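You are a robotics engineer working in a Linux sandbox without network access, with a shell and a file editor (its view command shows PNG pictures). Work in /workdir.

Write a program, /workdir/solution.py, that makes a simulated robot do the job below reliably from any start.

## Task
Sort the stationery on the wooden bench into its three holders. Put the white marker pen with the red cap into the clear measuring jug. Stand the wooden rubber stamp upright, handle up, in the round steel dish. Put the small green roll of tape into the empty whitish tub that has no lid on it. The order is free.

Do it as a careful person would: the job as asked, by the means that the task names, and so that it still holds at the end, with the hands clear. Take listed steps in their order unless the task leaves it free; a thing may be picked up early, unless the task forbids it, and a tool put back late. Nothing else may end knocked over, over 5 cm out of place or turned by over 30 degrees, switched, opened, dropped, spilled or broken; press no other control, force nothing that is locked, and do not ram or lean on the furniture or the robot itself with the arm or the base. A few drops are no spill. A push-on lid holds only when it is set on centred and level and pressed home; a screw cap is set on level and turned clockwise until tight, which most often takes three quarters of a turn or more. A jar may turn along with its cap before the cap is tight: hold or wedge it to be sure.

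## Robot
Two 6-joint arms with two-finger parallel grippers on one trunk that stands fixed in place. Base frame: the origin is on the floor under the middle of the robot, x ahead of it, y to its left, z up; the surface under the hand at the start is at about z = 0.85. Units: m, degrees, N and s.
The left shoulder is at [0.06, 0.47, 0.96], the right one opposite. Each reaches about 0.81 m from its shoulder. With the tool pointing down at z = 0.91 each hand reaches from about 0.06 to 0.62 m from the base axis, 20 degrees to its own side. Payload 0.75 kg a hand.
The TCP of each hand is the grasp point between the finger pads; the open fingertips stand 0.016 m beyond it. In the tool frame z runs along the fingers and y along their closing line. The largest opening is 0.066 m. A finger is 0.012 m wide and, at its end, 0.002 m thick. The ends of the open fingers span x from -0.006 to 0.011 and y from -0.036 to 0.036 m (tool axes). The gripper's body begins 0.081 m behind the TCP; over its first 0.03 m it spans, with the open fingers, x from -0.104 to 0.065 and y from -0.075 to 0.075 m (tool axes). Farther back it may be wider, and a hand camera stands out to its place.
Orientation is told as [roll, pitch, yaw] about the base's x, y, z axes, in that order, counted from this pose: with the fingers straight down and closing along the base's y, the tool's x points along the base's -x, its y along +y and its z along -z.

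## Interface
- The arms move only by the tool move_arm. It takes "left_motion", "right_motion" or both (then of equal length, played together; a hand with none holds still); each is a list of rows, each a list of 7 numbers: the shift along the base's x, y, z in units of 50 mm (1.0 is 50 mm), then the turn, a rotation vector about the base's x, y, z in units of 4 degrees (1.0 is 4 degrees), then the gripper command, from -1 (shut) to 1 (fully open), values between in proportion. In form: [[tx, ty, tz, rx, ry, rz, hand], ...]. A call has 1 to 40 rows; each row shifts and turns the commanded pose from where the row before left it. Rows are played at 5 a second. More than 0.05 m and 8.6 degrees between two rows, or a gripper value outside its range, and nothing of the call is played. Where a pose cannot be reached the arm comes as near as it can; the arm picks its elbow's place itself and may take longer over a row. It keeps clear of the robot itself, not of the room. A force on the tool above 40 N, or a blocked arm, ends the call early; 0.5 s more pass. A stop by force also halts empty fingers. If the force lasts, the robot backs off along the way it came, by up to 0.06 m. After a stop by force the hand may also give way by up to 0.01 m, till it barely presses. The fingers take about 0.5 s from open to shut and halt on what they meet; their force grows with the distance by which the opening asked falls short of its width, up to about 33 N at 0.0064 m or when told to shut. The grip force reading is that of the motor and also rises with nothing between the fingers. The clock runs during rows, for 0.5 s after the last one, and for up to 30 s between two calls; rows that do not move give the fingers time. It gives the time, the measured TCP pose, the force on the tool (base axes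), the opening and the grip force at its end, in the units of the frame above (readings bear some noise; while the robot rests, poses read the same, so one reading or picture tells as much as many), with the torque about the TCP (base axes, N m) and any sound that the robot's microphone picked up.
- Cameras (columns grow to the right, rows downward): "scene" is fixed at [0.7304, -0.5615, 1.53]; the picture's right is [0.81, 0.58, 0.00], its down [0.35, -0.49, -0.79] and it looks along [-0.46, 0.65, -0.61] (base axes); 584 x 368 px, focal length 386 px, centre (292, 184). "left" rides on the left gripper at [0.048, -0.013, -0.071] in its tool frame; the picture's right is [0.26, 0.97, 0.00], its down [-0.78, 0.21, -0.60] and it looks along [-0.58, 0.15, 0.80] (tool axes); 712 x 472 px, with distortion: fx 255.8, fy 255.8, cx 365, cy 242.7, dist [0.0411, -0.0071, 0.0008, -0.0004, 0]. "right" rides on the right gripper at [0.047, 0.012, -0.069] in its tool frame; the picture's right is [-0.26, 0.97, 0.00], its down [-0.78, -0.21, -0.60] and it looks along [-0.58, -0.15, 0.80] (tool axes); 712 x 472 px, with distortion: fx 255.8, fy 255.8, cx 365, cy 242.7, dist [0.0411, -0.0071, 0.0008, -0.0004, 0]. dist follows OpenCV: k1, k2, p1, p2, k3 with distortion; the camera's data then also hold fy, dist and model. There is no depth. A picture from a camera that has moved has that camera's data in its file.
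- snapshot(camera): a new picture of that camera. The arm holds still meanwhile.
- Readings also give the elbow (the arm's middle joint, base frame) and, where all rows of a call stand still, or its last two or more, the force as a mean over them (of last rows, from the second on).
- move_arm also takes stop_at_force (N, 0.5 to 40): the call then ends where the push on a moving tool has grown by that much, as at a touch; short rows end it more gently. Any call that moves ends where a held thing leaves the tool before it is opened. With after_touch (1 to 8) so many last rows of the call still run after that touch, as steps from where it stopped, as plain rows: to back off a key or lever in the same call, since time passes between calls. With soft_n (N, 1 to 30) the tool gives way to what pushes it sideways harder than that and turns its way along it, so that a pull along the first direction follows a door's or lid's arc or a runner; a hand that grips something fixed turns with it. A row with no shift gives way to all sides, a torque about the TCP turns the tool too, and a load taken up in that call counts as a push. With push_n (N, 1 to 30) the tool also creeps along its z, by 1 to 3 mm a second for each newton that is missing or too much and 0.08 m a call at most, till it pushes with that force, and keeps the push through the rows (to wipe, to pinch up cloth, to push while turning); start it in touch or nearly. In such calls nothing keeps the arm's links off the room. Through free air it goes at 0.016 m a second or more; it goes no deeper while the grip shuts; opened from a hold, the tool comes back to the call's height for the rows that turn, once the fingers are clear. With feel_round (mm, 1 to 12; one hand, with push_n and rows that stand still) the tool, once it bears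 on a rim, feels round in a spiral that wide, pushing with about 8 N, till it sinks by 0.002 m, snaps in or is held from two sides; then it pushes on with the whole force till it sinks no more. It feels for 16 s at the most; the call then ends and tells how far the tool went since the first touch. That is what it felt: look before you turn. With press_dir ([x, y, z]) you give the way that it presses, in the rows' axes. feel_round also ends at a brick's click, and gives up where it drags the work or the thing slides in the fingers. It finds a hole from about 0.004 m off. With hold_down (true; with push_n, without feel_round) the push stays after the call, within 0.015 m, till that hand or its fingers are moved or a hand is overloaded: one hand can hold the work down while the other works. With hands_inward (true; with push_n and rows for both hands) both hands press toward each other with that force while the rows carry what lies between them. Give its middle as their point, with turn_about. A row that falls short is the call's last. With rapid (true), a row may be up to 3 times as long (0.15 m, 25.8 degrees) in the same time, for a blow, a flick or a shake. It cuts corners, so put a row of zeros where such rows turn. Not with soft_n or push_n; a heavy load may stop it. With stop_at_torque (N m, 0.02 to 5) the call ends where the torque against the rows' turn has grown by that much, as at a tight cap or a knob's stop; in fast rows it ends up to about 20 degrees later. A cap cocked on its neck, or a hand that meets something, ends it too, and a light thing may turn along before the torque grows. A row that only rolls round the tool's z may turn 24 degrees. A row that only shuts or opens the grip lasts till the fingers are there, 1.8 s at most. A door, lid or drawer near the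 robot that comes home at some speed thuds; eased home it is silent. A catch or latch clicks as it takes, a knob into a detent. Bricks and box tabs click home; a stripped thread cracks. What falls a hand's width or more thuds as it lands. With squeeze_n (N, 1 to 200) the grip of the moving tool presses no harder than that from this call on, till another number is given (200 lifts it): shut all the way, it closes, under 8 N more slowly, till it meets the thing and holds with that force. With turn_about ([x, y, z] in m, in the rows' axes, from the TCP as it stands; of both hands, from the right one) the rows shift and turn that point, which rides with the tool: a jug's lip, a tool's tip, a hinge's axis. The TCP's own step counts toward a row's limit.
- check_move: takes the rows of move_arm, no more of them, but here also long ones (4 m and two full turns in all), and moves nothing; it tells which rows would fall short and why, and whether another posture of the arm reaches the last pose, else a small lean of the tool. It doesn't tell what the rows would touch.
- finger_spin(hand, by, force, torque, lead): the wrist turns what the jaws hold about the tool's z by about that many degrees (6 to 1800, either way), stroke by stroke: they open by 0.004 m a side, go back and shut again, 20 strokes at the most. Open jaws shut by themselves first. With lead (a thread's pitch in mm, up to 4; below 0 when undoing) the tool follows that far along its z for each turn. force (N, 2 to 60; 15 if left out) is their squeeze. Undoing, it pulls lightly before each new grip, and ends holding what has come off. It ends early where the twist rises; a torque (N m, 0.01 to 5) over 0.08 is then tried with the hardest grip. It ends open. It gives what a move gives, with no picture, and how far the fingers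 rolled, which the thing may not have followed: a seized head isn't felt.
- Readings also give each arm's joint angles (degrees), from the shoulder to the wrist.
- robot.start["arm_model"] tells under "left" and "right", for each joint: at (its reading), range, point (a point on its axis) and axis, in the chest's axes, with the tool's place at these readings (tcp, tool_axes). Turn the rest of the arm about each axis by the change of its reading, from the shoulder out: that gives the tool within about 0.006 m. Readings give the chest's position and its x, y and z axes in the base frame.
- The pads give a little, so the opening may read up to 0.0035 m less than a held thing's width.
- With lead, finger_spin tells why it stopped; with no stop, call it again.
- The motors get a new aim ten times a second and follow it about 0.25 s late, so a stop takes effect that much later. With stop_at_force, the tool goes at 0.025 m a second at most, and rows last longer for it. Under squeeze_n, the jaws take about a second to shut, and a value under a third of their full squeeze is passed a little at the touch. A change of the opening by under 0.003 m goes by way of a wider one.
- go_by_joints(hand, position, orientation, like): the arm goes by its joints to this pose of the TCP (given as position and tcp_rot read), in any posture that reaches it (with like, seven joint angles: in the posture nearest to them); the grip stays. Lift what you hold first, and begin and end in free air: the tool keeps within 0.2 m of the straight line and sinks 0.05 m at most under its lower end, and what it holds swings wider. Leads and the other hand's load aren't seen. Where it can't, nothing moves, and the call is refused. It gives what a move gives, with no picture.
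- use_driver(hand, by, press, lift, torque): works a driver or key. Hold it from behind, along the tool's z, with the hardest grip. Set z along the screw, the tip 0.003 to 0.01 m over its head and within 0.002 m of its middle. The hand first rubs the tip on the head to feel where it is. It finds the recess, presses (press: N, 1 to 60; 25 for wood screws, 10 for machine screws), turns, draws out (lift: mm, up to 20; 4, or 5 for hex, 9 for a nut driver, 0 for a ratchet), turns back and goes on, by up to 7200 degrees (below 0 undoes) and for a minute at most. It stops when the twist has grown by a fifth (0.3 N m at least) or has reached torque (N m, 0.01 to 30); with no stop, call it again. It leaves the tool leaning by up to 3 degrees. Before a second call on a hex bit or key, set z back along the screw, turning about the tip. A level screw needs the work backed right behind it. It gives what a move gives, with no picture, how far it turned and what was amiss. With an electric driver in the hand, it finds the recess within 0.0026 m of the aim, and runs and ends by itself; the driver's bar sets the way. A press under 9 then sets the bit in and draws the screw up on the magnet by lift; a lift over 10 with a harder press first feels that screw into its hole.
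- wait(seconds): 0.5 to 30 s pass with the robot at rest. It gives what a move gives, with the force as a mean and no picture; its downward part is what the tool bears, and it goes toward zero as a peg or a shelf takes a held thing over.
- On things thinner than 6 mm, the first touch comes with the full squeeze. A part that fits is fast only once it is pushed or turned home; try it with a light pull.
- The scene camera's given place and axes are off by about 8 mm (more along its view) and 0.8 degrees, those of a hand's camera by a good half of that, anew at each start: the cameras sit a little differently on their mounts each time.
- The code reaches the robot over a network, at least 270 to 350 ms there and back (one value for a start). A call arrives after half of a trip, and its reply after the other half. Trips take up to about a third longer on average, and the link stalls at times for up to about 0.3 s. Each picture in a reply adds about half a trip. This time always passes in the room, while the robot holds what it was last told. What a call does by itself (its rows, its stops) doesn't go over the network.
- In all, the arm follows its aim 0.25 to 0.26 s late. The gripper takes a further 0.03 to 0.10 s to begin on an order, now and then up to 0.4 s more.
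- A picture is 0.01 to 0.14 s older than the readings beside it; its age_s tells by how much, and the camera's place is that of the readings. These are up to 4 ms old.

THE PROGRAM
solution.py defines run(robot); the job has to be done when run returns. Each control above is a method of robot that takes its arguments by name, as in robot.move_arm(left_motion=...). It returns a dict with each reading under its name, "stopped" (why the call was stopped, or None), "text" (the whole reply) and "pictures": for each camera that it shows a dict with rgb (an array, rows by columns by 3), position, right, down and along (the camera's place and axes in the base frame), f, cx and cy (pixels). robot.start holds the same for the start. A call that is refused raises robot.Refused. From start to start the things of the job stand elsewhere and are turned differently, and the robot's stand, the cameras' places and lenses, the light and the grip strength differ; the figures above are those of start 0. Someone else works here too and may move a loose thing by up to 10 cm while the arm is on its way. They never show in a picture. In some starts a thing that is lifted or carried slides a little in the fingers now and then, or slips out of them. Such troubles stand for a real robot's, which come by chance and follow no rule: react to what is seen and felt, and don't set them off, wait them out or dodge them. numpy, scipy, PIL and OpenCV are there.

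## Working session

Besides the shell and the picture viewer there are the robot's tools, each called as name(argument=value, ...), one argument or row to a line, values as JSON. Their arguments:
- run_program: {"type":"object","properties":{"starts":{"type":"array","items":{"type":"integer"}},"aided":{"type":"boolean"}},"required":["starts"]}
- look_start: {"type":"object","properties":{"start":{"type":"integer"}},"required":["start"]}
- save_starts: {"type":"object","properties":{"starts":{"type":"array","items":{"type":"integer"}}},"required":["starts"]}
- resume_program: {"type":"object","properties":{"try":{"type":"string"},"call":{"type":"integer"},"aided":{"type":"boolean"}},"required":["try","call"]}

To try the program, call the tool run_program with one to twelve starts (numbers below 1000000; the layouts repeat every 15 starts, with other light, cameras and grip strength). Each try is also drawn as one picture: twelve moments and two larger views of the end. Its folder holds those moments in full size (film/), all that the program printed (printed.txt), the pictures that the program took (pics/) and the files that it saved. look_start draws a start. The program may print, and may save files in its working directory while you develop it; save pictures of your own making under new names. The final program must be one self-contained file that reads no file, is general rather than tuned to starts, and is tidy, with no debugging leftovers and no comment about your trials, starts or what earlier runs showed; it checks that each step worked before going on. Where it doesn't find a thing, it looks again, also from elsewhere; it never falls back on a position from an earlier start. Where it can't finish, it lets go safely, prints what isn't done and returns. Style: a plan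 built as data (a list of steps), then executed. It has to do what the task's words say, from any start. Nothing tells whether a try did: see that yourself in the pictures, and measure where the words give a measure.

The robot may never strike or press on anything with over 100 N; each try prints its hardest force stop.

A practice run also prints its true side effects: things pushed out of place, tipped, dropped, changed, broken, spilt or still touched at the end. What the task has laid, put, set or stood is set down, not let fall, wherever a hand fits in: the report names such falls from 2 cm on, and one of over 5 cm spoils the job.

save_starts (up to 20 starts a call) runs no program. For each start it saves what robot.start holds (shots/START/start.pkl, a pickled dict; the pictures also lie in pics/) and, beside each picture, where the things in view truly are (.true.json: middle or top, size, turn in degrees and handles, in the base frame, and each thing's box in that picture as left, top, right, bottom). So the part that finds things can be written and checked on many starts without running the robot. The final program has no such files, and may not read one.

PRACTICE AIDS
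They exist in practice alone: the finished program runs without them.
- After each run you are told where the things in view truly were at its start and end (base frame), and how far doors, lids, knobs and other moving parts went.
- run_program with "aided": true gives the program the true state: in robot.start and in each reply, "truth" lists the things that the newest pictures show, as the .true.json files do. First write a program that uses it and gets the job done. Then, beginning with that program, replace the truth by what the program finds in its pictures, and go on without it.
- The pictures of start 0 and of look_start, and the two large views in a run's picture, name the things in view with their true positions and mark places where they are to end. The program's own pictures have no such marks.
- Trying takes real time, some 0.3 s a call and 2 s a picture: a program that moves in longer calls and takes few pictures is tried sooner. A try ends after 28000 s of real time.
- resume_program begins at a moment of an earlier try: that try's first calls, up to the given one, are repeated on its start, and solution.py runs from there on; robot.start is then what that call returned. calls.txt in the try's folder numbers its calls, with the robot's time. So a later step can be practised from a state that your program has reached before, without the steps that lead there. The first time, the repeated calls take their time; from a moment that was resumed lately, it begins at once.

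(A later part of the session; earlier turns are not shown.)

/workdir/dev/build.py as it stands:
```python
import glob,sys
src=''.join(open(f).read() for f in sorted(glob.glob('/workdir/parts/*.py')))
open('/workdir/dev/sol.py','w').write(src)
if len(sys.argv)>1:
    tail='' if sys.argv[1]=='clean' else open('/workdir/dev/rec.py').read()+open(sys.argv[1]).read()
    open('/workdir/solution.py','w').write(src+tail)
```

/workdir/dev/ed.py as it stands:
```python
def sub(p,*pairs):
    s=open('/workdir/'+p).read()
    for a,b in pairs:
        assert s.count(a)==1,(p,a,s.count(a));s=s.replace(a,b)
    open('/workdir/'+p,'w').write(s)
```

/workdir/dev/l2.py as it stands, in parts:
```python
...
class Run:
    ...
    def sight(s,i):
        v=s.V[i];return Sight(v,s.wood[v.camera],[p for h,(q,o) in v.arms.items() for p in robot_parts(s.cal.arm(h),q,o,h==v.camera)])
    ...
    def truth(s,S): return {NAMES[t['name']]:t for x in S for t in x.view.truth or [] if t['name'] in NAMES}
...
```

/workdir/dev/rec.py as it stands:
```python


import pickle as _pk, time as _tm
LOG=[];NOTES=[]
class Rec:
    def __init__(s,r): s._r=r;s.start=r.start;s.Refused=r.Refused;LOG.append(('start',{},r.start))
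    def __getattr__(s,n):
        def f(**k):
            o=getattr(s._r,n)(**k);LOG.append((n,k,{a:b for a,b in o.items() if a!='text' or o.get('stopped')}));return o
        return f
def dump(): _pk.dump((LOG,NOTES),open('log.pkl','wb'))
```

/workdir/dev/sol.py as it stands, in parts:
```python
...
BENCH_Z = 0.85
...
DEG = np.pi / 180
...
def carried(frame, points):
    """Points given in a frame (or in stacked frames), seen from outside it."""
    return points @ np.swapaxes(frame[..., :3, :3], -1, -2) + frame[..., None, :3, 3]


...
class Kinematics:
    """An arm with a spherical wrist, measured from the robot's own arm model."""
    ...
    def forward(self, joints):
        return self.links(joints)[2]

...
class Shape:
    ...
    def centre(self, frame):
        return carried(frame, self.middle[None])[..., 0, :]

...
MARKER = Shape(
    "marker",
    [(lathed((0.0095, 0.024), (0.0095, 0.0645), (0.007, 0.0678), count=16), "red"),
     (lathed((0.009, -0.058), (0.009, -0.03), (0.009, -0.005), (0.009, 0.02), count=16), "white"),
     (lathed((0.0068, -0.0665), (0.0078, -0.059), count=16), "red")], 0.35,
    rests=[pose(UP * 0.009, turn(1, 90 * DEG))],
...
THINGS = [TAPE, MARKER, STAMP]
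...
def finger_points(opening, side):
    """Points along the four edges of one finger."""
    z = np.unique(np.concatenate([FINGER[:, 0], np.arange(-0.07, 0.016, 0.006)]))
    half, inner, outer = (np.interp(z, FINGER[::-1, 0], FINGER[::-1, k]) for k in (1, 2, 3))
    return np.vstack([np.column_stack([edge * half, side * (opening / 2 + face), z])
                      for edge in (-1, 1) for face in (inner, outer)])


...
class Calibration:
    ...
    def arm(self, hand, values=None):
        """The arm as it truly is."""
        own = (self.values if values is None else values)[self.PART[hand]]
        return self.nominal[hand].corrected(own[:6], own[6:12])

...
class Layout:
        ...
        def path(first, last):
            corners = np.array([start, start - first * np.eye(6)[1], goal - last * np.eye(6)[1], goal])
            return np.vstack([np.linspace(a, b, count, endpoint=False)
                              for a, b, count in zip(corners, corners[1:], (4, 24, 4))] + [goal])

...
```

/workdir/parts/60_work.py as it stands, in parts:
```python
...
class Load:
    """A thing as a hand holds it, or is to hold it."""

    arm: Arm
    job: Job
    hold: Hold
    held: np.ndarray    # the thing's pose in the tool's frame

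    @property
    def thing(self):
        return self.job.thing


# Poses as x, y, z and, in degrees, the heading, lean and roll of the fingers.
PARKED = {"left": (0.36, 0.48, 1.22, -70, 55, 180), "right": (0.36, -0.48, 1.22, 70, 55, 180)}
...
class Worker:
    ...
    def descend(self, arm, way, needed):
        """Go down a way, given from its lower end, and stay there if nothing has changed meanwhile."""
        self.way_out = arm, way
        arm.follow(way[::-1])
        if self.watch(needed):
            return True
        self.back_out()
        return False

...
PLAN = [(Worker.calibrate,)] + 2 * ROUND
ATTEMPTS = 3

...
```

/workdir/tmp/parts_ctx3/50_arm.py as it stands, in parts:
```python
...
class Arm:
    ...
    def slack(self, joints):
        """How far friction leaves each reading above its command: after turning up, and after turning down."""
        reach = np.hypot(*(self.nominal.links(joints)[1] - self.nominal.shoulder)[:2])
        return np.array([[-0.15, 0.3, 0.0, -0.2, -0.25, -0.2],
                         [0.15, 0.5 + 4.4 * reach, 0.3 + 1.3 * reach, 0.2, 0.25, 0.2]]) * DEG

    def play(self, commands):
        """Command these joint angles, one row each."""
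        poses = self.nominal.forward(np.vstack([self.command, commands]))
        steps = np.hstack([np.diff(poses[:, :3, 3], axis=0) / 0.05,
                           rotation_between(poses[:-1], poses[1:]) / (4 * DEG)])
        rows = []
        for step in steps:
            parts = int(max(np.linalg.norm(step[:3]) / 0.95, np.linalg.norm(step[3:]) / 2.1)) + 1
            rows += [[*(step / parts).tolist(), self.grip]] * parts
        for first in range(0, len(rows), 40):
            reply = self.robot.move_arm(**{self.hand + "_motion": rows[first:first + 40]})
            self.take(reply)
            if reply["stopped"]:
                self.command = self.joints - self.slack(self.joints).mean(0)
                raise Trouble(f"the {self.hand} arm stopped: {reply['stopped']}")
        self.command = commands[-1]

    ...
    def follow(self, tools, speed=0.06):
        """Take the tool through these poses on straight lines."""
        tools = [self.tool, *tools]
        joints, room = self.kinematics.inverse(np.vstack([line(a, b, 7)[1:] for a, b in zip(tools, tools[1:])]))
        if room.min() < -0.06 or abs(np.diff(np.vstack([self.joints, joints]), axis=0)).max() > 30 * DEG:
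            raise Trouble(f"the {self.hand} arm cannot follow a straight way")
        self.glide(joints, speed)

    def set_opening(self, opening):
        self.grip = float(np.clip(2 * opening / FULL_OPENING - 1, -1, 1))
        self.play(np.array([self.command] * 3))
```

run_program(
  starts=[49,50,51,52,53,54,55,56,57,58,59,60],
  aided=true,
)

```text
start 49: the program ran to its end; ended at 455 s after 194 calls; force stops 1, the hardest at 40 N; side effects: none; picture: runs/023_start49/film.png
truly, at the start (base frame, m): marker pen middle [0.308, 0.144, 0.859], turned 97.0 degrees; sample jug middle [0.579, 0.221, 0.922], turned 79.0 degrees; tested stamp middle [0.382, 0.133, 0.889], turned -67.0 degrees; parts dish top [0.572, -0.006, 0.864], turned -87.0 degrees; insulating tape middle [0.264, -0.177, 0.859], turned 102.0 degrees; returns tub middle [0.383, -0.214, 0.9], turned -90.0 degrees
truly, at the end (base frame, m): marker pen middle [0.582, 0.206, 0.909], turned -63.0 degrees; sample jug middle [0.579, 0.221, 0.922], turned 79.0 degrees; tested stamp middle [0.567, -0.006, 0.903], turned -91.0 degrees; parts dish top [0.572, -0.006, 0.864], turned -87.0 degrees; insulating tape middle [0.392, -0.217, 0.863], turned -174.0 degrees; returns tub middle [0.383, -0.214, 0.9], turned -90.0 degrees
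truly, parts that move: parts scale tare button slides from 0 (shut) to 2 (open) mm: -0 at the start, -0 to -0 on the way, -0 at the end; degreaser spray trigger turns from 0 (shut) to 20 (open) degrees: -0 at the start, -0 to -0 on the way, -0 at the end
sort the marker into the jug failed: the left arm stopped: stopped in row 1 (left hand): the force on the tool passed its limit at 40 N (the readings are from after the stop); the commanded pose is now the measured one
Done: the stamp into the dish
Done: the tape into the tub
Done: the marker into the jug

start 50: the program ran to its end; ended at 501 s after 210 calls; force stops 0; side effects: none; picture: runs/023_start50/film.png
truly, at the start (base frame, m): marker pen middle [0.242, 0.043, 0.859], turned -124.0 degrees; sample jug middle [0.539, 0.123, 0.922], turned 10.0 degrees; tested stamp middle [0.255, -0.062, 0.889], turned -2.0 degrees; parts dish top [0.635, -0.073, 0.864], turned -180.0 degrees; insulating tape middle [0.415, -0.255, 0.859], turned -130.0 degrees; returns tub middle [0.428, -0.039, 0.9], turned 91.0 degrees; parts scale tare button middle [0.564, 0.455, 0.869], slid to -0.0 (shut 0.0, open 0.002)
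truly, at the end (base frame, m): marker pen middle [0.538, 0.12, 0.91], turned 102.0 degrees; sample jug middle [0.539, 0.124, 0.922], turned 10.0 degrees; tested stamp middle [0.63, -0.072, 0.903], turned 68.0 degrees; parts dish top [0.635, -0.073, 0.864], turned -180.0 degrees; returns tub middle [0.429, -0.04, 0.9], turned 92.0 degrees
truly, parts that move: parts scale tare button slides from 0 (shut) to 2 (open) mm: -0 at the start, -0 to -0 on the way, -0 at the end; degreaser spray trigger turns from 0 (shut) to 20 (open) degrees: -0 at the start, -0 to -0 on the way, -0 at the end
sort the marker into the jug failed: the left arm stopped: stopped in row 7 (left hand): the held thing left the tool; the commanded pose is now the measured one
Done: the stamp into the dish
Done: the tape into the tub
Done: the marker into the jug

start 51: the program ran to its end; ended at 574 s after 266 calls; force stops 0; side effects: none; picture: runs/023_start51/film.png
truly, at the start (base frame, m): marker pen middle [0.32, 0.581, 0.859], turned 86.0 degrees; sample jug middle [0.599, 0.529, 0.922], turned -167.0 degrees; tested stamp middle [0.391, 0.296, 0.889], turned 131.0 degrees; parts dish top [0.659, 0.358, 0.864], turned -4.0 degrees; insulating tape middle [0.314, 0.106, 0.859], turned -11.0 degrees; returns tub middle [0.501, 0.069, 0.9], turned 92.0 degrees
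truly, at the end (base frame, m): marker pen middle [0.545, 0.498, 0.909], turned 78.0 degrees; sample jug middle [0.53, 0.492, 0.922], turned -167.0 degrees; tested stamp middle [0.658, 0.358, 0.903], turned 138.0 degrees; parts dish top [0.659, 0.358, 0.864], turned -4.0 degrees; returns tub middle [0.501, 0.069, 0.9], turned 92.0 degrees
truly, parts that move: top tool cabinet drawer slides from 0 (shut) to 375 (open) mm: 0 at the start, 0 to 0 on the way, 0 at the end; second tool cabinet drawer slides from 0 (shut) to 375 (open) mm: 0 at the start, 0 to 0 on the way, 0 at the end; degreaser spray trigger turns from 0 (shut) to 20 (open) degrees: -0 at the start, -0 to -0 on the way, -0 at the end; parts scale tare button slides from 0 (shut) to 2 (open) mm: -0 at the start, -0 to -0 on the way, -0 at the end
sort the marker into the jug failed: the left arm stopped: stopped in row 11 (left hand): the held thing left the tool; the commanded pose is now the measured one
sort the marker into the jug failed: the left arm stopped: stopped in row 14 (left hand): the held thing left the tool; the commanded pose is now the measured one
Done: the stamp into the dish
Done: the tape into the tub
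Done: the marker into the jug

start 52: the program ran to its end; ended at 466 s after 196 calls; force stops 1, the hardest at 40 N; side effects: none; picture: runs/023_start52/film.png
truly, at the start (base frame, m): marker pen middle [0.271, 0.205, 0.859], turned 38.0 degrees; sample jug middle [0.501, 0.282, 0.922], turned 176.0 degrees; tested stamp middle [0.232, 0.093, 0.889], turned 9.0 degrees; parts dish top [0.641, 0.083, 0.864], turned -179.0 degrees; insulating tape middle [0.314, -0.125, 0.859], turned 111.0 degrees; returns tub middle [0.476, -0.152, 0.9], turned 13.0 degrees
truly, at the end (base frame, m): marker pen middle [0.523, 0.279, 0.911], turned 92.0 degrees; sample jug middle [0.501, 0.282, 0.922], turned 177.0 degrees; tested stamp middle [0.646, 0.091, 0.903], turned -62.0 degrees; parts dish top [0.641, 0.083, 0.864], turned -179.0 degrees; insulating tape middle [0.482, -0.152, 0.863], turned -131.0 degrees; returns tub middle [0.476, -0.152, 0.9], turned 13.0 degrees; parts scale tare button middle [0.564, 0.555, 0.869], slid to -0.0 (shut 0.0, open 0.002); cross screwdriver middle [0.62, 0.41, 0.865], turned 2.0 degrees; spanner middle [0.62, 0.46, 0.854], turned 0.0 degrees
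truly, parts that move: parts scale tare button slides from 0 (shut) to 2 (open) mm: -0 at the start, -0 to -0 on the way, -0 at the end; degreaser spray trigger turns from 0 (shut) to 20 (open) degrees: -0 at the start, -0 to -0 on the way, -0 at the end
sort the marker into the jug failed: the left arm stopped: stopped in row 1 (left hand): the force on the tool passed its limit at 40 N (the readings are from after the stop); the commanded pose is now the measured one
Done: the stamp into the dish
Done: the tape into the tub
Done: the marker into the jug

start 53: the program ran to its end; ended at 287 s after 135 calls; force stops 0; side effects: none; picture: runs/023_start53/film.png
truly, at the start (base frame, m): marker pen middle [0.258, 0.092, 0.859], turned -89.0 degrees; sample jug middle [0.386, 0.168, 0.922], turned 3.0 degrees; tested stamp middle [0.225, -0.069, 0.889], turned -31.0 degrees; parts dish top [0.509, -0.032, 0.864], turned -169.0 degrees; insulating tape middle [0.271, -0.304, 0.859], turned 158.0 degrees; returns tub middle [0.445, -0.332, 0.9], turned 64.0 degrees; parts scale tare button middle [0.564, 0.405, 0.869], slid to -0.0 (shut 0.0, open 0.002); steel parts dish middle [0.509, -0.032, 0.871], turned -169.0 degrees
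truly, at the end (base frame, m): marker pen middle [0.373, 0.161, 0.909], turned -133.0 degrees; sample jug middle [0.386, 0.168, 0.922], turned 3.0 degrees; tested stamp middle [0.511, -0.031, 0.903], turned -62.0 degrees; parts dish top [0.509, -0.032, 0.864], turned -169.0 degrees; insulating tape middle [0.452, -0.328, 0.863], turned -63.0 degrees; returns tub middle [0.445, -0.332, 0.9], turned 64.0 degrees; parts scale tare button middle [0.564, 0.405, 0.869], slid to -0.0 (shut 0.0, open 0.002)
truly, parts that move: parts scale tare button slides from 0 (shut) to 2 (open) mm: -0 at the start, -0 to -0 on the way, -0 at the end
Done: the stamp into the dish
Done: the tape into the tub
Done: the marker into the jug

start 54: the program ran to its end; ended at 814 s after 352 calls; force stops 0; side effects: none; picture: runs/023_start54/film.png
truly, at the start (base frame, m): marker pen middle [0.267, 0.221, 0.859], turned 111.0 degrees; sample jug middle [0.434, 0.275, 0.922], turned 90.0 degrees; tested stamp middle [0.28, -0.029, 0.889], turned 2.0 degrees; parts dish top [0.54, -0.035, 0.864], turned 21.0 degrees; insulating tape middle [0.382, -0.194, 0.859], turned 85.0 degrees; returns tub middle [0.394, -0.326, 0.9], turned 13.0 degrees; parts scale tare button middle [0.564, 0.405, 0.869], slid to -0.0 (shut 0.0, open 0.002); steel parts dish middle [0.54, -0.035, 0.871], turned 21.0 degrees
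truly, at the end (base frame, m): marker pen middle [0.433, 0.255, 0.908], turned -66.0 degrees; sample jug middle [0.434, 0.275, 0.922], turned 90.0 degrees; tested stamp middle [0.535, -0.026, 0.903], turned 4.0 degrees; parts dish top [0.54, -0.035, 0.864], turned 21.0 degrees; insulating tape middle [0.403, -0.326, 0.863], turned -164.0 degrees; returns tub middle [0.394, -0.326, 0.9], turned 14.0 degrees
truly, parts that move: parts scale tare button slides from 0 (shut) to 2 (open) mm: -0 at the start, -0 to -0 on the way, -0 at the end
sort the stamp into the dish failed: the right arm stopped: stopped in row 7 (right hand): the held thing left the tool; the commanded pose is now the measured one
sort the stamp into the dish failed: the left arm stopped: stopped in row 15 (left hand): the held thing left the tool; the commanded pose is now the measured one
sort the stamp into the dish failed: the stamp has slipped out
sort the tape into the tub failed: the right arm stopped: stopped in row 7 (right hand): the held thing left the tool; the commanded pose is now the measured one
Done: the stamp into the dish
Done: the tape into the tub
Done: the marker into the jug

start 55: the program ran to its end; ended at 289 s after 135 calls; force stops 0; side effects: none; picture: runs/023_start55/film.png
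truly, at the start (base frame, m): marker pen middle [0.398, 0.214, 0.859], turned -130.0 degrees; sample jug middle [0.571, 0.16, 0.922], turned -39.0 degrees; tested stamp middle [0.442, -0.003, 0.889], turned -59.0 degrees; parts dish top [0.576, -0.061, 0.864], turned -168.0 degrees; insulating tape middle [0.266, -0.236, 0.859], turned 80.0 degrees; returns tub middle [0.433, -0.281, 0.9], turned 122.0 degrees; steel parts dish middle [0.576, -0.061, 0.871], turned -168.0 degrees
truly, at the end (base frame, m): marker pen middle [0.572, 0.163, 0.913], turned -81.0 degrees; sample jug middle [0.571, 0.16, 0.922], turned -39.0 degrees; tested stamp middle [0.578, -0.061, 0.903], turned -67.0 degrees; parts dish top [0.576, -0.061, 0.864], turned -168.0 degrees; insulating tape middle [0.441, -0.28, 0.863], turned -170.0 degrees; returns tub middle [0.433, -0.281, 0.9], turned 122.0 degrees
truly, parts that move: parts scale tare button slides from 0 (shut) to 2 (open) mm: -0 at the start, -0 to -0 on the way, -0 at the end; degreaser spray trigger turns from 0 (shut) to 20 (open) degrees: -0 at the start, -0 to -0 on the way, -0 at the end
Done: the stamp into the dish
Done: the tape into the tub
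Done: the marker into the jug

start 56: the program ran to its end; ended at 288 s after 144 calls; force stops 0; side effects: none; picture: runs/023_start56/film.png
truly, at the start (base frame, m): marker pen middle [0.348, 0.095, 0.859], turned -90.0 degrees; sample jug middle [0.603, 0.112, 0.922], turned -2.0 degrees; tested stamp middle [0.387, -0.056, 0.889], turned 103.0 degrees; parts dish top [0.503, -0.061, 0.864], turned -175.0 degrees; insulating tape middle [0.232, -0.316, 0.859], turned 58.0 degrees; returns tub middle [0.479, -0.212, 0.9], turned -83.0 degrees; steel parts dish middle [0.503, -0.061, 0.871], turned -175.0 degrees; parts scale tare button middle [0.564, 0.405, 0.869], slid to -0.0 (shut 0.0, open 0.002)
truly, at the end (base frame, m): marker pen middle [0.591, 0.112, 0.909], turned 133.0 degrees; sample jug middle [0.603, 0.112, 0.922], turned -2.0 degrees; tested stamp middle [0.5, -0.062, 0.903], turned 96.0 degrees; parts dish top [0.503, -0.061, 0.864], turned -175.0 degrees; insulating tape middle [0.487, -0.213, 0.863], turned 177.0 degrees; returns tub middle [0.479, -0.212, 0.9], turned -83.0 degrees
truly, parts that move: parts scale tare button slides from 0 (shut) to 2 (open) mm: -0 at the start, -0 to -0 on the way, -0 at the end; degreaser spray trigger turns from 0 (shut) to 20 (open) degrees: -0 at the start, -0 to -0 on the way, -0 at the end
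Done: the stamp into the dish
Done: the tape into the tub
Done: the marker into the jug

start 57: the program ran to its end; ended at 385 s after 164 calls; force stops 0; side effects: none; picture: runs/023_start57/film.png
truly, at the start (base frame, m): marker pen middle [0.369, 0.322, 0.859], turned -30.0 degrees; sample jug middle [0.569, 0.338, 0.922], turned -15.0 degrees; tested stamp middle [0.341, 0.111, 0.889], turned 6.0 degrees; parts dish top [0.71, 0.169, 0.864], turned 178.0 degrees; insulating tape middle [0.42, -0.06, 0.859], turned 159.0 degrees; returns tub middle [0.555, -0.02, 0.9], turned 68.0 degrees
truly, at the end (base frame, m): marker pen middle [0.533, 0.276, 0.909], turned 63.0 degrees; sample jug middle [0.542, 0.277, 0.922], turned -15.0 degrees; tested stamp middle [0.708, 0.171, 0.903], turned -60.0 degrees; parts dish top [0.71, 0.169, 0.864], turned 178.0 degrees; insulating tape middle [0.559, -0.016, 0.863], turned 90.0 degrees; returns tub middle [0.556, -0.021, 0.9], turned 68.0 degrees
truly, parts that move: parts scale tare button slides from 0 (shut) to 2 (open) mm: -0 at the start, -0 to -0 on the way, -0 at the end; degreaser spray trigger turns from 0 (shut) to 20 (open) degrees: -0 at the start, -0 to -0 on the way, -0 at the end
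Done: the stamp into the dish
Done: the tape into the tub
Done: the marker into the jug

start 58: the program ran to its end; ended at 305 s after 146 calls; force stops 0; side effects: none; picture: runs/023_start58/film.png
truly, at the start (base frame, m): marker pen middle [0.39, 0.211, 0.859], turned 125.0 degrees; sample jug middle [0.54, 0.159, 0.922], turned 3.0 degrees; tested stamp middle [0.403, -0.056, 0.889], turned -55.0 degrees; parts dish top [0.59, -0.068, 0.864], turned -170.0 degrees; insulating tape middle [0.365, -0.157, 0.859], turned -66.0 degrees; returns tub middle [0.494, -0.267, 0.9], turned -112.0 degrees
truly, at the end (base frame, m): marker pen middle [0.535, 0.149, 0.921], turned 7.0 degrees; sample jug middle [0.54, 0.159, 0.922], turned 3.0 degrees; tested stamp middle [0.588, -0.068, 0.903], turned -55.0 degrees; parts dish top [0.59, -0.068, 0.864], turned -170.0 degrees; insulating tape middle [0.5, -0.264, 0.863], turned 65.0 degrees; returns tub middle [0.494, -0.267, 0.9], turned -112.0 degrees
truly, parts that move: parts scale tare button slides from 0 (shut) to 2 (open) mm: -0 at the start, -0 to -0 on the way, -0 at the end
Done: the stamp into the dish
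Done: the tape into the tub
Done: the marker into the jug

start 59: the program ran to its end; ended at 492 s after 199 calls; force stops 1, the hardest at 40 N; side effects: none; picture: runs/023_start59/film.png
truly, at the start (base frame, m): marker pen middle [0.275, 0.107, 0.859], turned 67.0 degrees; sample jug middle [0.575, 0.211, 0.922], turned 2.0 degrees; tested stamp middle [0.376, 0.097, 0.889], turned -114.0 degrees; parts dish top [0.521, 0.006, 0.864], turned -134.0 degrees; insulating tape middle [0.26, -0.156, 0.859], turned 96.0 degrees; returns tub middle [0.42, -0.177, 0.9], turned -5.0 degrees; steel parts dish middle [0.521, 0.006, 0.871], turned -134.0 degrees
truly, at the end (base frame, m): marker pen middle [0.567, 0.209, 0.909], turned -75.0 degrees; sample jug middle [0.575, 0.211, 0.922], turned 2.0 degrees; tested stamp middle [0.52, 0.008, 0.903], turned -132.0 degrees; parts dish top [0.521, 0.006, 0.864], turned -134.0 degrees; insulating tape middle [0.425, -0.177, 0.863], turned -151.0 degrees; returns tub middle [0.42, -0.177, 0.9], turned -5.0 degrees
truly, parts that move: parts scale tare button slides from 0 (shut) to 2 (open) mm: -0 at the start, -0 to -0 on the way, -0 at the end; degreaser spray trigger turns from 0 (shut) to 20 (open) degrees: -0 at the start, -0 to -0 on the way, -0 at the end
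sort the marker into the jug failed: the left arm stopped: stopped in row 1 (left hand): the force on the tool passed its limit at 40 N (the readings are from after the stop); the commanded pose is now the measured one
Done: the stamp into the dish
Done: the tape into the tub
Done: the marker into the jug

start 60: the program ran to its end; ended at 334 s after 161 calls; force stops 0; side effects: none; picture: runs/023_start60/film.png
truly, at the start (base frame, m): marker pen middle [0.318, 0.266, 0.859], turned 164.0 degrees; sample jug middle [0.512, 0.149, 0.922], turned -172.0 degrees; tested stamp middle [0.247, -0.022, 0.889], turned 58.0 degrees; parts dish top [0.615, -0.027, 0.864], turned 169.0 degrees; insulating tape middle [0.259, -0.114, 0.859], turned -106.0 degrees; returns tub middle [0.459, -0.22, 0.9], turned 97.0 degrees
truly, at the end (base frame, m): marker pen middle [0.53, 0.149, 0.909], turned -82.0 degrees; sample jug middle [0.512, 0.149, 0.922], turned -171.0 degrees; tested stamp middle [0.611, -0.028, 0.903], turned -51.0 degrees; parts dish top [0.615, -0.027, 0.864], turned 169.0 degrees; insulating tape middle [0.466, -0.22, 0.863], turned 9.0 degrees; returns tub middle [0.459, -0.22, 0.9], turned 97.0 degrees
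truly, parts that move: parts scale tare button slides from 0 (shut) to 2 (open) mm: -0 at the start, -0 to -0 on the way, -0 at the end; degreaser spray trigger turns from 0 (shut) to 20 (open) degrees: -0 at the start, -0 to -0 on the way, -0 at the end
Done: the stamp into the dish
Done: the tape into the tub
Done: the marker into the jug
```

```bash
cd /workdir; for s in 49 52 59; do echo == $s; grep -v "track\|locate" runs/023_start$s/trace.txt | grep -B9 -A3 -m1 "TROUBLE" | cut -c1-135; done
```

```text
== 49
[87 189s] follow right to [375, -231, 1007] err [-4, 3, 12] [1, -2, -1] F [0.5, 0.2, -7.8]
[88 191s] opening 0.066 0.0655 0.1
[88 191s] look_round [381, -217, 850]
  find_in tub tape 0.58 seen 1.0 tilt 4 
[95 205s] choose marker left hold 3
[97 218s] opening 0.05 0.05 0.1
[98 227s] watch marker
[102 231s] follow left to [304, 188, 868] err [9, 14, 11] [0, -2, 4] F [-12.0, 14.4, 12.9]
[102 231s] watch marker
[106 234s] set_opening TROUBLE the left arm stopped: stopped in row 1 (left hand): the force on the tool passed its limit at 40 N (the 
[106 234s] sort TROUBLE the left arm stopped: stopped in row 1 (left hand): the force on the tool passed its limit at 40 N (the reading
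[106 234s] RECOVER
[107 237s] follow left to [300, 228, 925] err [-18, 10, -26] [3, 6, 0] F [0.6, -2.7, -10.5]
== 52
[88 205s] follow right to [474, -172, 1012] err [1, -15, 14] [-3, 1, -3] F [14.9, 13.3, 2.6]
[89 207s] opening 0.066 0.0655 0.1
[89 207s] look_round [473, -153, 850]
  find_in tub tape 0.56 seen 1.3 tilt 7 err [-5, -2, 12] tilt 0
[96 222s] choose marker left hold 9
[98 234s] opening 0.05 0.05 0.1
[99 240s] watch marker
[103 245s] follow left to [231, 177, 868] err [-16, -39, 18] [-3, -1, -2] F [-3.8, -11.2, 14.7]
[103 245s] watch marker
[107 248s] set_opening TROUBLE the left arm stopped: stopped in row 1 (left hand): the force on the tool passed its limit at 40 N (the 
[107 248s] sort TROUBLE the left arm stopped: stopped in row 1 (left hand): the force on the tool passed its limit at 40 N (the reading
[107 248s] RECOVER
[108 250s] follow left to [199, 152, 925] err [-26, 35, -32] [4, 7, 2] F [1.4, 1.6, -10.4]
== 59
[89 215s] follow right to [415, -201, 1008] err [4, 3, 3] [1, -3, -3] F [12.6, 13.2, 3.2]
[90 217s] opening 0.066 0.0657 0.1
[90 217s] look_round [415, -180, 850]
  find_in tub tape 0.72 seen 1.0 tilt 5 
[97 233s] choose marker left hold 3
[99 247s] opening 0.05 0.0499 0.0
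[101 257s] watch marker
[105 262s] follow left to [295, 148, 868] err [40, 13, 21] [0, -2, 5] F [3.4, 7.8, 15.5]
[105 262s] watch marker
[109 265s] set_opening TROUBLE the left arm stopped: stopped in row 1 (left hand): the force on the tool passed its limit at 40 N (the 
[109 265s] sort TROUBLE the left arm stopped: stopped in row 1 (left hand): the force on the tool passed its limit at 40 N (the reading
[109 265s] RECOVER
[110 267s] follow left to [312, 184, 925] err [-16, 16, -21] [4, 2, -2] F [-1.9, -0.9, -8.5]
```

```bash
cd /workdir && export OMP_NUM_THREADS=1 OPENBLAS_NUM_THREADS=1 && python3 dev/build.py && cat > tmp/g1.py <<'E'
import sys;sys.path.insert(0,'/workdir/dev')
from l2 import *
import glob
for d in sorted(glob.glob('runs/023*')+glob.glob('runs/018*')+glob.glob('runs/022*')):
    try: R=Run(d[5:])
    except Exception: continue
    for i,(n,k,o) in enumerate(R.LOG):
        if n!='move_arm': continue
        h=[x for x in k if x.endswith('motion')][0][:-7];rows=np.array(k[h+'_motion'])
        if abs(rows[:,:6]).max()<1e-6 and rows[0,6]==-1 and R.LOG[i-1][0]=='snapshot' and i-3 in R.states:
            L=R.states[i-3][0];p=R.LOG[i-4][2]
            if h+'_joint angles' not in p: continue
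            q0,q1=[np.array(x[h+'_joint angles'])[Kinematics.MOVING]*DEG for x in(p,o)];T0,T1=R.cal.arm(h).forward(np.array([q0,q1]))
            sh=min(THINGS,key=lambda s:np.linalg.norm(s.centre(L.frames[s])-T0[:3,3]) if s in L.frames else 9)
            if sh is not MARKER: continue
            low=[1000*(carried(T0,finger_points(.03,s))[:,2].min()-BENCH_Z) for s in(-1,1)]
            t=R.truth([R.sight(i-1),R.sight(i-2),R.sight(i-3)]).get(sh);c=t and np.round(1000*(np.array(t['centre'])-T0[:3,3])@T0[:3,:3]).astype(int)
            print(d[-2:],i,h[0],'STOP' if o['stopped'] else '    ','low %.1f %.1f'%tuple(low),'F',p[h+'_contact_force'],'->',o[h+'_contact_force'],'w',o[h+'_gripper_width'],'moved',np.round(1e3*(T1-T0)[:3,3],1),'mk',c)
E
python3 tmp/g1.py
```

```text
37 111 l      low 1.6 1.6 F [-0.9, -4.6, 9.0] -> [-1.5, -8.7, 10.0] w 0.0156 moved [ 0.5  0.5 -0. ] mk [-38  -5  38]
38 155 l      low 1.2 1.4 F [9.3, -25.3, -2.4] -> [9.3, -22.7, -0.4] w 0.0189 moved [1.6 1.3 0.4] mk [-37  -3  27]
39 123 l      low 3.4 3.4 F [-4.9, 6.9, 3.3] -> [-5.6, 2.3, 2.9] w 0.0189 moved [ 0.6 -1.   0.4] mk [-32   2  36]
40 116 l      low 3.9 3.6 F [1.5, -4.2, 6.3] -> [1.2, -4.2, 6.1] w 0.0189 moved [ 0.4  1.1 -1.5] mk [-36   1  39]
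41 118 l      low 4.7 4.6 F [-8.1, 7.0, 3.1] -> [-2.3, 3.0, 3.8] w 0.0155 moved [ 1.  -1.6  0.4] mk [35  0 30]
42 151 l      low 2.9 2.5 F [-3.9, 1.8, 4.9] -> [-6.2, 0.7, 3.3] w 0.0155 moved [ 0.4 -0.3 -0.2] mk [-35  -2  28]
43 106 l      low 2.4 2.6 F [-9.6, 6.4, 4.3] -> [-7.8, 4.3, 1.2] w 0.0187 moved [ 1.9 -0.9  0.9] mk [-31  -1  34]
44 120 l      low 2.4 2.7 F [1.9, 4.1, 9.8] -> [-0.2, 4.5, 8.9] w 0.0189 moved [-2.3 -0.6 -0.2] mk [-33  -5  35]
45 124 l      low 1.4 1.5 F [-12.1, 9.3, 9.0] -> [-1.6, 4.2, 4.6] w 0.019 moved [ 1.5 -1.6 -0.2] mk [-37  -3  37]
46 125 l      low 1.5 1.5 F [-2.9, 2.4, 3.7] -> [5.7, -8.7, 9.4] w 0.0191 moved [ 0.9  0.7 -0.5] mk [-42  -2  21]
48 124 l      low 2.7 2.5 F [-1.3, 0.5, 7.7] -> [0.6, 1.4, 3.3] w 0.0188 moved [ 0.6  0.3 -0.6] mk [-40   1  30]
38 106 l      low 4.7 4.8 F [8.0, -23.4, -2.8] -> [7.7, -20.7, -0.3] w 0.0189 moved [0.5 0.1 1.1] mk [-36  -1  30]
49 106 l STOP low 2.1 2.2 F [-12.0, 14.4, 12.9] -> [2.0, -3.6, 0.1] w 0.0245 moved [ 1.7 -1.6 -0.1] mk [-31  -2  34]
49 149 l      low 2.6 2.9 F [-10.9, 15.2, 13.7] -> [-9.4, 6.5, 8.6] w 0.0191 moved [-0.  -2.8 -0.4] mk [-31  -2  34]
50 119 l      low 3.2 3.5 F [3.8, 4.6, 12.8] -> [0.6, 2.6, 10.4] w 0.0157 moved [-2.1 -0.2 -0.3] mk [-34  -4  37]
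50 165 l      low 3.4 3.5 F [3.2, 6.6, 16.0] -> [2.1, 4.6, 12.5] w 0.0154 moved [-1.5 -2.1  0.1] mk [-35  -4  38]
51 117 l      low 3.4 3.7 F [1.8, 3.4, 6.0] -> [-1.6, -1.5, 4.9] w 0.0191 moved [ 0.  -1.5 -1.6] mk [-34   2  38]
51 173 l      low 1.2 1.3 F [-10.4, -8.8, 7.5] -> [-8.9, -5.3, 1.7] w 0.0168 moved [ 0.8  0.7 -0.2] mk [-33  -7  34]
51 222 l      low 7.2 7.5 F [14.0, 9.0, -3.2] -> [9.6, 5.4, 0.2] w 0.0191 moved [ 0.5 -0.5  1. ] mk [-40   3  26]
52 107 l STOP low 2.9 2.7 F [-3.8, -11.2, 14.7] -> [2.2, -6.3, 1.4] w 0.0234 moved [ 0.7  0.3 -0.1] mk [-37  -1  39]
52 150 l      low 2.5 2.4 F [-2.3, -4.4, 7.8] -> [-0.7, -6.3, 6.4] w 0.0155 moved [ 1.   1.  -0.5] mk [-38   0  37]
53 106 l      low 0.5 0.6 F [8.7, -25.2, -2.4] -> [8.4, -22.7, 0.4] w 0.0189 moved [-0.1  0.5 -0.1] mk [-38  -2  27]
54 289 l      low 2.5 2.5 F [-7.6, 9.3, 3.8] -> [-4.9, 3.6, 3.6] w 0.019 moved [ 0.4 -1.8  0.4] mk [-31   0  34]
55 106 l      low 1.9 1.7 F [0.9, -6.0, 8.7] -> [-2.2, -4.1, 9.2] w 0.0189 moved [-1.3  1.5 -0. ] mk [-35   0  36]
56 115 l      low 1.9 2.0 F [-9.1, 9.2, 2.9] -> [-8.6, 6.8, 0.9] w 0.0155 moved [ 1.6 -1.6  0.7] mk [36  0 28]
57 122 l      low 1.3 1.0 F [0.1, 1.8, 7.1] -> [-0.5, 1.4, 6.1] w 0.0155 moved [-0.2 -0.3 -0.2] mk [-41  -2  29]
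58 113 l      low 3.1 3.5 F [-10.4, 8.4, 7.6] -> [-10.5, 6.6, 5.6] w 0.0189 moved [-1.3 -3.1 -0.8] mk [-30  -1  34]
59 109 l STOP low 3.1 3.2 F [3.4, 7.8, 15.5] -> [-2.0, -0.1, -0.3] w 0.0245 moved [-1.8 -0.6 -0.6] mk [-34  -4  36]
59 154 l      low 2.7 2.9 F [3.2, 3.5, 11.4] -> [0.2, 6.7, 13.8] w 0.0189 moved [-2.6  0.1 -0.4] mk [-33  -4  35]
60 124 l      low 0.9 0.9 F [-10.3, 8.9, 7.7] -> [-4.4, 3.7, 5.3] w 0.0189 moved [ 1.5 -2.   0.1] mk [-38   0  37]
```

```bash
cd /workdir && cp solution.py tmp/dev_023.py && cat > solution.py <<'E'
import numpy as np
def run(robot):
    def show(t,r): print(t,r['left_position'],r['left_contact_force'],r['left_gripper_width'],(r['stopped'] or '')[:60])
    g=2*0.05/0.066-1
    show('start',robot.wait(seconds=0.5))
    for k in range(4): show('down 3',robot.move_arm(left_motion=[[0,0,-.06,0,0,0,g]]+[[0]*6+[g]]*2))
    for k in range(9): show('up 3',robot.move_arm(left_motion=[[0,0,.06,0,0,0,g]]+[[0]*6+[g]]*2))
E
```

```text
(no output)
```

resume_program(
  try="023_start59",
  call=108,
)

```text
start 59: the program ran to its end; ended at 284 s after 14 calls; force stops 1, the hardest at 41 N; side effects: none; picture: runs/024_start59/film.png
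truly, at the start (base frame, m): marker pen middle [0.275, 0.107, 0.859], turned 67.0 degrees; sample jug middle [0.575, 0.211, 0.922], turned 2.0 degrees; tested stamp middle [0.376, 0.097, 0.889], turned -114.0 degrees; parts dish top [0.521, 0.006, 0.864], turned -134.0 degrees; insulating tape middle [0.26, -0.156, 0.859], turned 96.0 degrees; returns tub middle [0.42, -0.177, 0.9], turned -5.0 degrees; steel parts dish middle [0.521, 0.006, 0.871], turned -134.0 degrees
truly, at the end (base frame, m): marker pen middle [0.275, 0.107, 0.859], turned 67.0 degrees; sample jug middle [0.575, 0.211, 0.922], turned 2.0 degrees; tested stamp middle [0.52, 0.008, 0.903], turned -132.0 degrees; parts dish top [0.521, 0.006, 0.864], turned -134.0 degrees; insulating tape middle [0.425, -0.177, 0.863], turned -151.0 degrees; returns tub middle [0.42, -0.177, 0.9], turned -5.0 degrees; steel parts dish middle [0.521, 0.006, 0.871], turned -134.0 degrees; cross screwdriver middle [0.62, 0.31, 0.865], turned 2.0 degrees; spanner middle [0.62, 0.36, 0.854], turned 0.0 degrees
truly, parts that move: degreaser spray trigger turns from 0 (shut) to 20 (open) degrees: -0 at the start, -0 to -0 on the way, -0 at the end
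start [0.3016, 0.153, 0.873] [2.6, 7.5, 15.5] 0.0505 
down 3 [0.3019, 0.153, 0.873] [1.3, 11.0, 20.7] 0.0512 
down 3 [0.3021, 0.153, 0.8731] [3.3, 12.1, 26.8] 0.0515 
down 3 [0.3026, 0.1528, 0.8732] [0.7, 15.3, 31.3] 0.0518 
down 3 [0.3037, 0.1526, 0.8732] [-0.6, -1.4, -1.3] 0.0549 stopped in row 3 (left hand): the force on the tool passed i
up 3 [0.3033, 0.1534, 0.873] [4.1, -1.7, -3.6] 0.0496 
up 3 [0.302, 0.1541, 0.8727] [2.1, -2.9, -6.2] 0.0496 
up 3 [0.3008, 0.1549, 0.8734] [0.6, -0.8, -7.8] 0.0496 
up 3 [0.3005, 0.1552, 0.8759] [1.2, -1.5, -8.0] 0.0496 
up 3 [0.3005, 0.1553, 0.8788] [-0.4, -0.7, -9.2] 0.0496 
up 3 [0.3006, 0.155, 0.8823] [-0.9, 2.1, -9.5] 0.0496 
up 3 [0.3008, 0.1545, 0.8852] [-0.5, 0.4, -8.6] 0.0496 
up 3 [0.3004, 0.1549, 0.8877] [0.0, -0.4, -9.1] 0.0496 
up 3 [0.3003, 0.1545, 0.8907] [0.0, 0.3, -8.7] 0.0496
```

```bash
cd /workdir && cat > solution.py <<'E'
import numpy as np
def run(robot):
    def show(t,r): print(t,r['left_position'],r['left_contact_force'],r['left_gripper_width'],(r['stopped'] or '')[:40])
    g=2*0.05/0.066-1
    def step(mm,g=g): return robot.move_arm(left_motion=[[0,0,mm/50,0,0,0,g]]+[[0]*6+[g]]*2)
    for up in (9,6,4,2,0):
        r=step(0)
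        for k in range(12):
            if r['left_contact_force'][2]>14.5: break
            r=step(-2)
        show('pressed',r)
        show(f'up {up}',step(up))
        show('  shut',step(0,-1))
        step(0)
E
```

```text
(no output)
```

resume_program(
  try="023_start59",
  call=108,
)

```text
start 59: the program ran to its end; ended at 315 s after 33 calls; force stops 1, the hardest at 45 N; side effects: none; picture: runs/025_start59/film.png
truly, at the start (base frame, m): marker pen middle [0.275, 0.107, 0.859], turned 67.0 degrees; sample jug middle [0.575, 0.211, 0.922], turned 2.0 degrees; tested stamp middle [0.376, 0.097, 0.889], turned -114.0 degrees; parts dish top [0.521, 0.006, 0.864], turned -134.0 degrees; insulating tape middle [0.26, -0.156, 0.859], turned 96.0 degrees; returns tub middle [0.42, -0.177, 0.9], turned -5.0 degrees; steel parts dish middle [0.521, 0.006, 0.871], turned -134.0 degrees
truly, at the end (base frame, m): marker pen middle [0.274, 0.103, 0.859], turned 67.0 degrees; sample jug middle [0.575, 0.211, 0.922], turned 2.0 degrees; tested stamp middle [0.52, 0.008, 0.903], turned -132.0 degrees; parts dish top [0.521, 0.006, 0.864], turned -134.0 degrees; insulating tape middle [0.425, -0.177, 0.863], turned -151.0 degrees; returns tub middle [0.42, -0.177, 0.9], turned -5.0 degrees; steel parts dish middle [0.521, 0.006, 0.871], turned -134.0 degrees; cross screwdriver middle [0.62, 0.31, 0.865], turned 2.0 degrees; spanner middle [0.62, 0.36, 0.854], turned 0.0 degrees
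pressed [0.3016, 0.1529, 0.8732] [2.2, 7.3, 15.6] 0.0505 
up 9 [0.3015, 0.1531, 0.873] [-0.8, 3.0, -1.0] 0.0502 
  shut [0.2986, 0.1521, 0.8731] [-3.1, 1.1, 0.3] 0.0189 
pressed [0.3002, 0.1511, 0.873] [3.1, 3.6, 14.9] 0.0505 
up 6 [0.3, 0.1514, 0.8728] [-1.7, 1.5, 4.2] 0.0496 
  shut [0.2992, 0.1513, 0.8729] [-4.4, 4.7, 3.4] 0.0189 
pressed [0.3003, 0.1511, 0.873] [-4.0, 8.9, 14.7] 0.0505 
up 4 [0.3001, 0.1512, 0.8729] [-1.8, 4.5, 7.9] 0.0502 
  shut [0.2989, 0.1511, 0.8728] [-3.6, 4.4, 7.0] 0.0189 
pressed [0.3011, 0.1506, 0.873] [-0.4, 6.9, 16.8] 0.0508 
up 2 [0.3011, 0.1506, 0.873] [1.5, 3.7, 13.8] 0.0505 
  shut [0.2993, 0.1511, 0.8729] [1.9, 3.4, 15.4] 0.0189 
pressed [0.3055, 0.1495, 0.8733] [3.6, 4.4, 15.9] 0.0496 
up 0 [0.3056, 0.1495, 0.8733] [2.9, 5.7, 16.0] 0.0496 
  shut [0.297, 0.1512, 0.8736] [-1.7, 0.0, -0.5] 0.0335 stopped in row 1 (left hand): the force
```

```bash
cd /workdir && python3 - <<'E'
import sys;sys.path.insert(0,'dev')
from ed import sub
sub('parts/50_arm.py',
('''    def play(self, commands):''','''    @property
    def easy_command(self):
        """The command under which friction alone holds the arm where it is."""
        return self.joints - self.slack(self.joints).mean(0)

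    def play(self, commands):'''),
('''self.command = self.joints - self.slack(self.joints).mean(0)
                raise''','''self.command = self.easy_command
                raise'''),
('''    def set_opening(self, opening):''','''    def ease_off(self):
        """Stop pressing on whatever the hand has come to touch."""
        self.play(np.array([self.easy_command]))

    def set_opening(self, opening):'''))
sub('parts/60_work.py',('''        arm.follow(way[::-1])
''','''        arm.follow(way[::-1])
        arm.ease_off()
'''))
E
python3 dev/build.py tmp/x.py; grep -v "track\|locate\|opening\|follow\|watch" runs/023_start54/trace.txt | cut -c1-125 | head -64
```

```text
  spots 62
[31 84s] choose stamp right hold 5
[42 116s] sort TROUBLE the right arm stopped: stopped in row 7 (right hand): the held thing left the tool; the commanded pose
[42 116s] RECOVER
[75 204s] choose stamp left hold 4
  held stamp 0.58 seen 2.0 shift 0.0 rot [0, 0, 0] err [-1, -3, 1] tilt 0
[90 237s] sort TROUBLE the left arm stopped: stopped in row 15 (left hand): the held thing left the tool; the commanded pose 
[90 237s] RECOVER
[123 326s] choose stamp right hold 14
  held stamp 0.59 seen 1.6 shift 0.0 rot [0, 0, 0] err [2, -4, 0] tilt 106
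[137 351s] stopover [300, -80, 886] 7.7 of 624
[137 351s] NEW GRIP
[137 351s] stopover [300, -80, 886] 7.7 of 624
  held stamp 0.64 seen 1.6 shift 0.0 rot [0, 0, 0] err [4, -2, 0] tilt 106
[141 361s] stopover [300, -80, 886] 7.7 of 624
[141 361s] descend lowest 851 mid [338, -80, 875]
  held stamp 0.62 seen 1.6 shift 0.0 rot [0, 0, 0] err [5, -2, 1] tilt 106
[148 373s] look_round [300, -80, 887]
[155 384s] choose stamp right hold 1
[169 402s] sort TROUBLE the stamp has slipped out
[169 402s] RECOVER
[202 486s] choose tape right hold 6
[213 511s] sort TROUBLE the right arm stopped: stopped in row 7 (right hand): the held thing left the tool; the commanded pos
[213 511s] RECOVER
[246 598s] choose tape right hold 6
  held tape 0.80 seen 1.2 shift 0.0 rot [0, 0, 0] err [2, 0, 0] tilt 0
  held tape 0.79 seen 1.9 shift 0.0 rot [0, 0, 0] err [-3, 0, 0] tilt 17
[264 631s] descend lowest 865 mid [399, -323, 882]
  held tape 0.31 seen 0.6 shift 0.0 rot [0, 0, 0] err [-2, 0, 0] tilt 16
[271 645s] look_round [395, -330, 850]
  find_in tub tape 0.64 seen 1.0 tilt 5 
[278 661s] choose marker left hold 3
  held marker 0.47 seen 1.7 shift 0.0 rot [0, 0, 0] err [-1, -2, -1] tilt 0
  held marker 0.46 seen 1.1 shift 0.0 rot [0, 0, 0] err [2, -3, 0] tilt 71
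[297 701s] descend lowest 854 mid [434, 253, 914]
  held marker 0.25 seen 1.4 shift 0.0 rot [0, 0, 0] err [2, -2, 0] tilt 57
[304 717s] look_round [435, 258, 850]
  find_in jug marker 0.40 seen 4.0 tilt 43 err [3, 0, 1] tilt 50
[315 740s] choose stamp left hold 4
  held stamp 0.62 seen 2.0 shift 0.0 rot [0, 0, 0] err [0, -3, -1] tilt 1
  held stamp 0.52 seen 2.0 shift 0.0 rot [0, 0, 0] err [0, -3, 0] tilt 3
[333 769s] descend lowest 864 mid [536, -31, 902]
  held stamp 0.38 seen 2.0 shift 6.4 rot [4, 2, 3] err [4, -3, 0] tilt 0
[340 780s] look_round [542, -37, 850]
  find_in dish stamp 0.46 seen 4.0 tilt 3 err [2, -2, 1] tilt 0
```

```bash
cd /workdir && for s in 54 51 50; do echo == $s; grep -v "track\|locate" runs/023_start$s/trace.txt | grep -B5 "sort TROUBLE" | grep -v "descend TR\|follow TR" | cut -c1-105; done; grep -h "left the tool\|slipped" runs/0{16,18,23}*/printed.txt | cut -c1-70 | sed 's/stopped in row.*//' | sort | uniq -c;  grep -l "left the tool\|slipped" runs/0{16,18,23}*/printed.txt | wc -l
```

```text
== 54
[33 105s] watch stamp
[37 110s] follow right to [280, -31, 918] err [11, 10, -1] [-2, 0, -2] F [-5.9, -12.1, 0.8]
[37 110s] watch stamp
[41 114s] opening 0 0.0288 19.6
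[42 116s] sort TROUBLE the right arm stopped: stopped in row 7 (right hand): the held thing left the tool
--
[81 226s] watch stamp
[85 229s] opening 0 0.0285 20.3
[86 231s] follow left to [282, -35, 968] err [-28, 4, -30] [3, 3, -6] F [-0.4, 1.0, -9.8]
[86 231s] watch 
  held stamp 0.58 seen 2.0 shift 0.0 rot [0, 0, 0] err [-1, -3, 1] tilt 0
[90 237s] sort TROUBLE the left arm stopped: stopped in row 15 (left hand): the held thing left the tool;
--
[161 396s] watch stamp
[165 400s] opening 0 0.026 20.2
[166 402s] follow right to [354, -89, 918] err [3, -2, 14] [1, -1, 3] F [2.0, 1.6, -7.7]
[166 402s] watch 
[169 402s] watch TROUBLE the stamp has slipped out
[169 402s] sort TROUBLE the stamp has slipped out
--
[204 500s] watch tape
[208 504s] follow right to [366, -178, 872] err [-5, 8, 10] [1, 1, -5] F [1.4, 1.0, 6.9]
[208 504s] watch tape
[212 508s] opening 0 0.0138 19.7
[213 511s] sort TROUBLE the right arm stopped: stopped in row 7 (right hand): the held thing left the too
== 51
[113 234s] watch marker
[117 237s] opening 0 0.0191 21.0
[118 239s] follow left to [322, 629, 919] err [-21, -7, -11] [2, 3, 0] F [-0.6, -2.5, -9.3]
[118 239s] watch 
  held marker 0.44 seen 1.2 shift 0.0 rot [0, 0, 0] err [-3, 2, 0] tilt 1
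[122 244s] sort TROUBLE the left arm stopped: stopped in row 11 (left hand): the held thing left the tool
--
[169 367s] watch marker
[173 370s] opening 0 0.0168 22.5
[174 373s] follow left to [308, 686, 918] err [-22, -11, -40] [0, 6, 1] F [0.3, -0.1, -11.1]
[174 373s] watch 
  held marker 0.44 seen 0.9 shift 0.0 rot [0, 0, 0] err [-5, 1, -3] tilt 129
[178 379s] sort TROUBLE the left arm stopped: stopped in row 14 (left hand): the held thing left the tool
== 50
[111 263s] watch marker
[115 268s] follow left to [270, 81, 868] err [22, 2, 23] [0, -6, 2] F [3.8, 4.6, 12.8]
[115 268s] watch marker
[119 271s] opening 0 0.0157 31.8
[120 274s] sort TROUBLE the left arm stopped: stopped in row 7 (left hand): the held thing left the tool;
      5 sort the marker into the jug failed: the left arm stopped: stopped in 
      1 sort the marker into the jug failed: the marker has slipped out
      1 sort the stamp into the dish failed: the left arm stopped: stopped in 
      1 sort the stamp into the dish failed: the right arm stopped: stopped in
      1 sort the stamp into the dish failed: the stamp has slipped out
      1 sort the tape into the tub failed: the right arm stopped: stopped in r
5
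```

```bash
cd /workdir && sed -i 's/^ATTEMPTS = 3/ATTEMPTS = 4/' parts/60_work.py && python3 dev/build.py tmp/x.py
```

```text
(no output)
```

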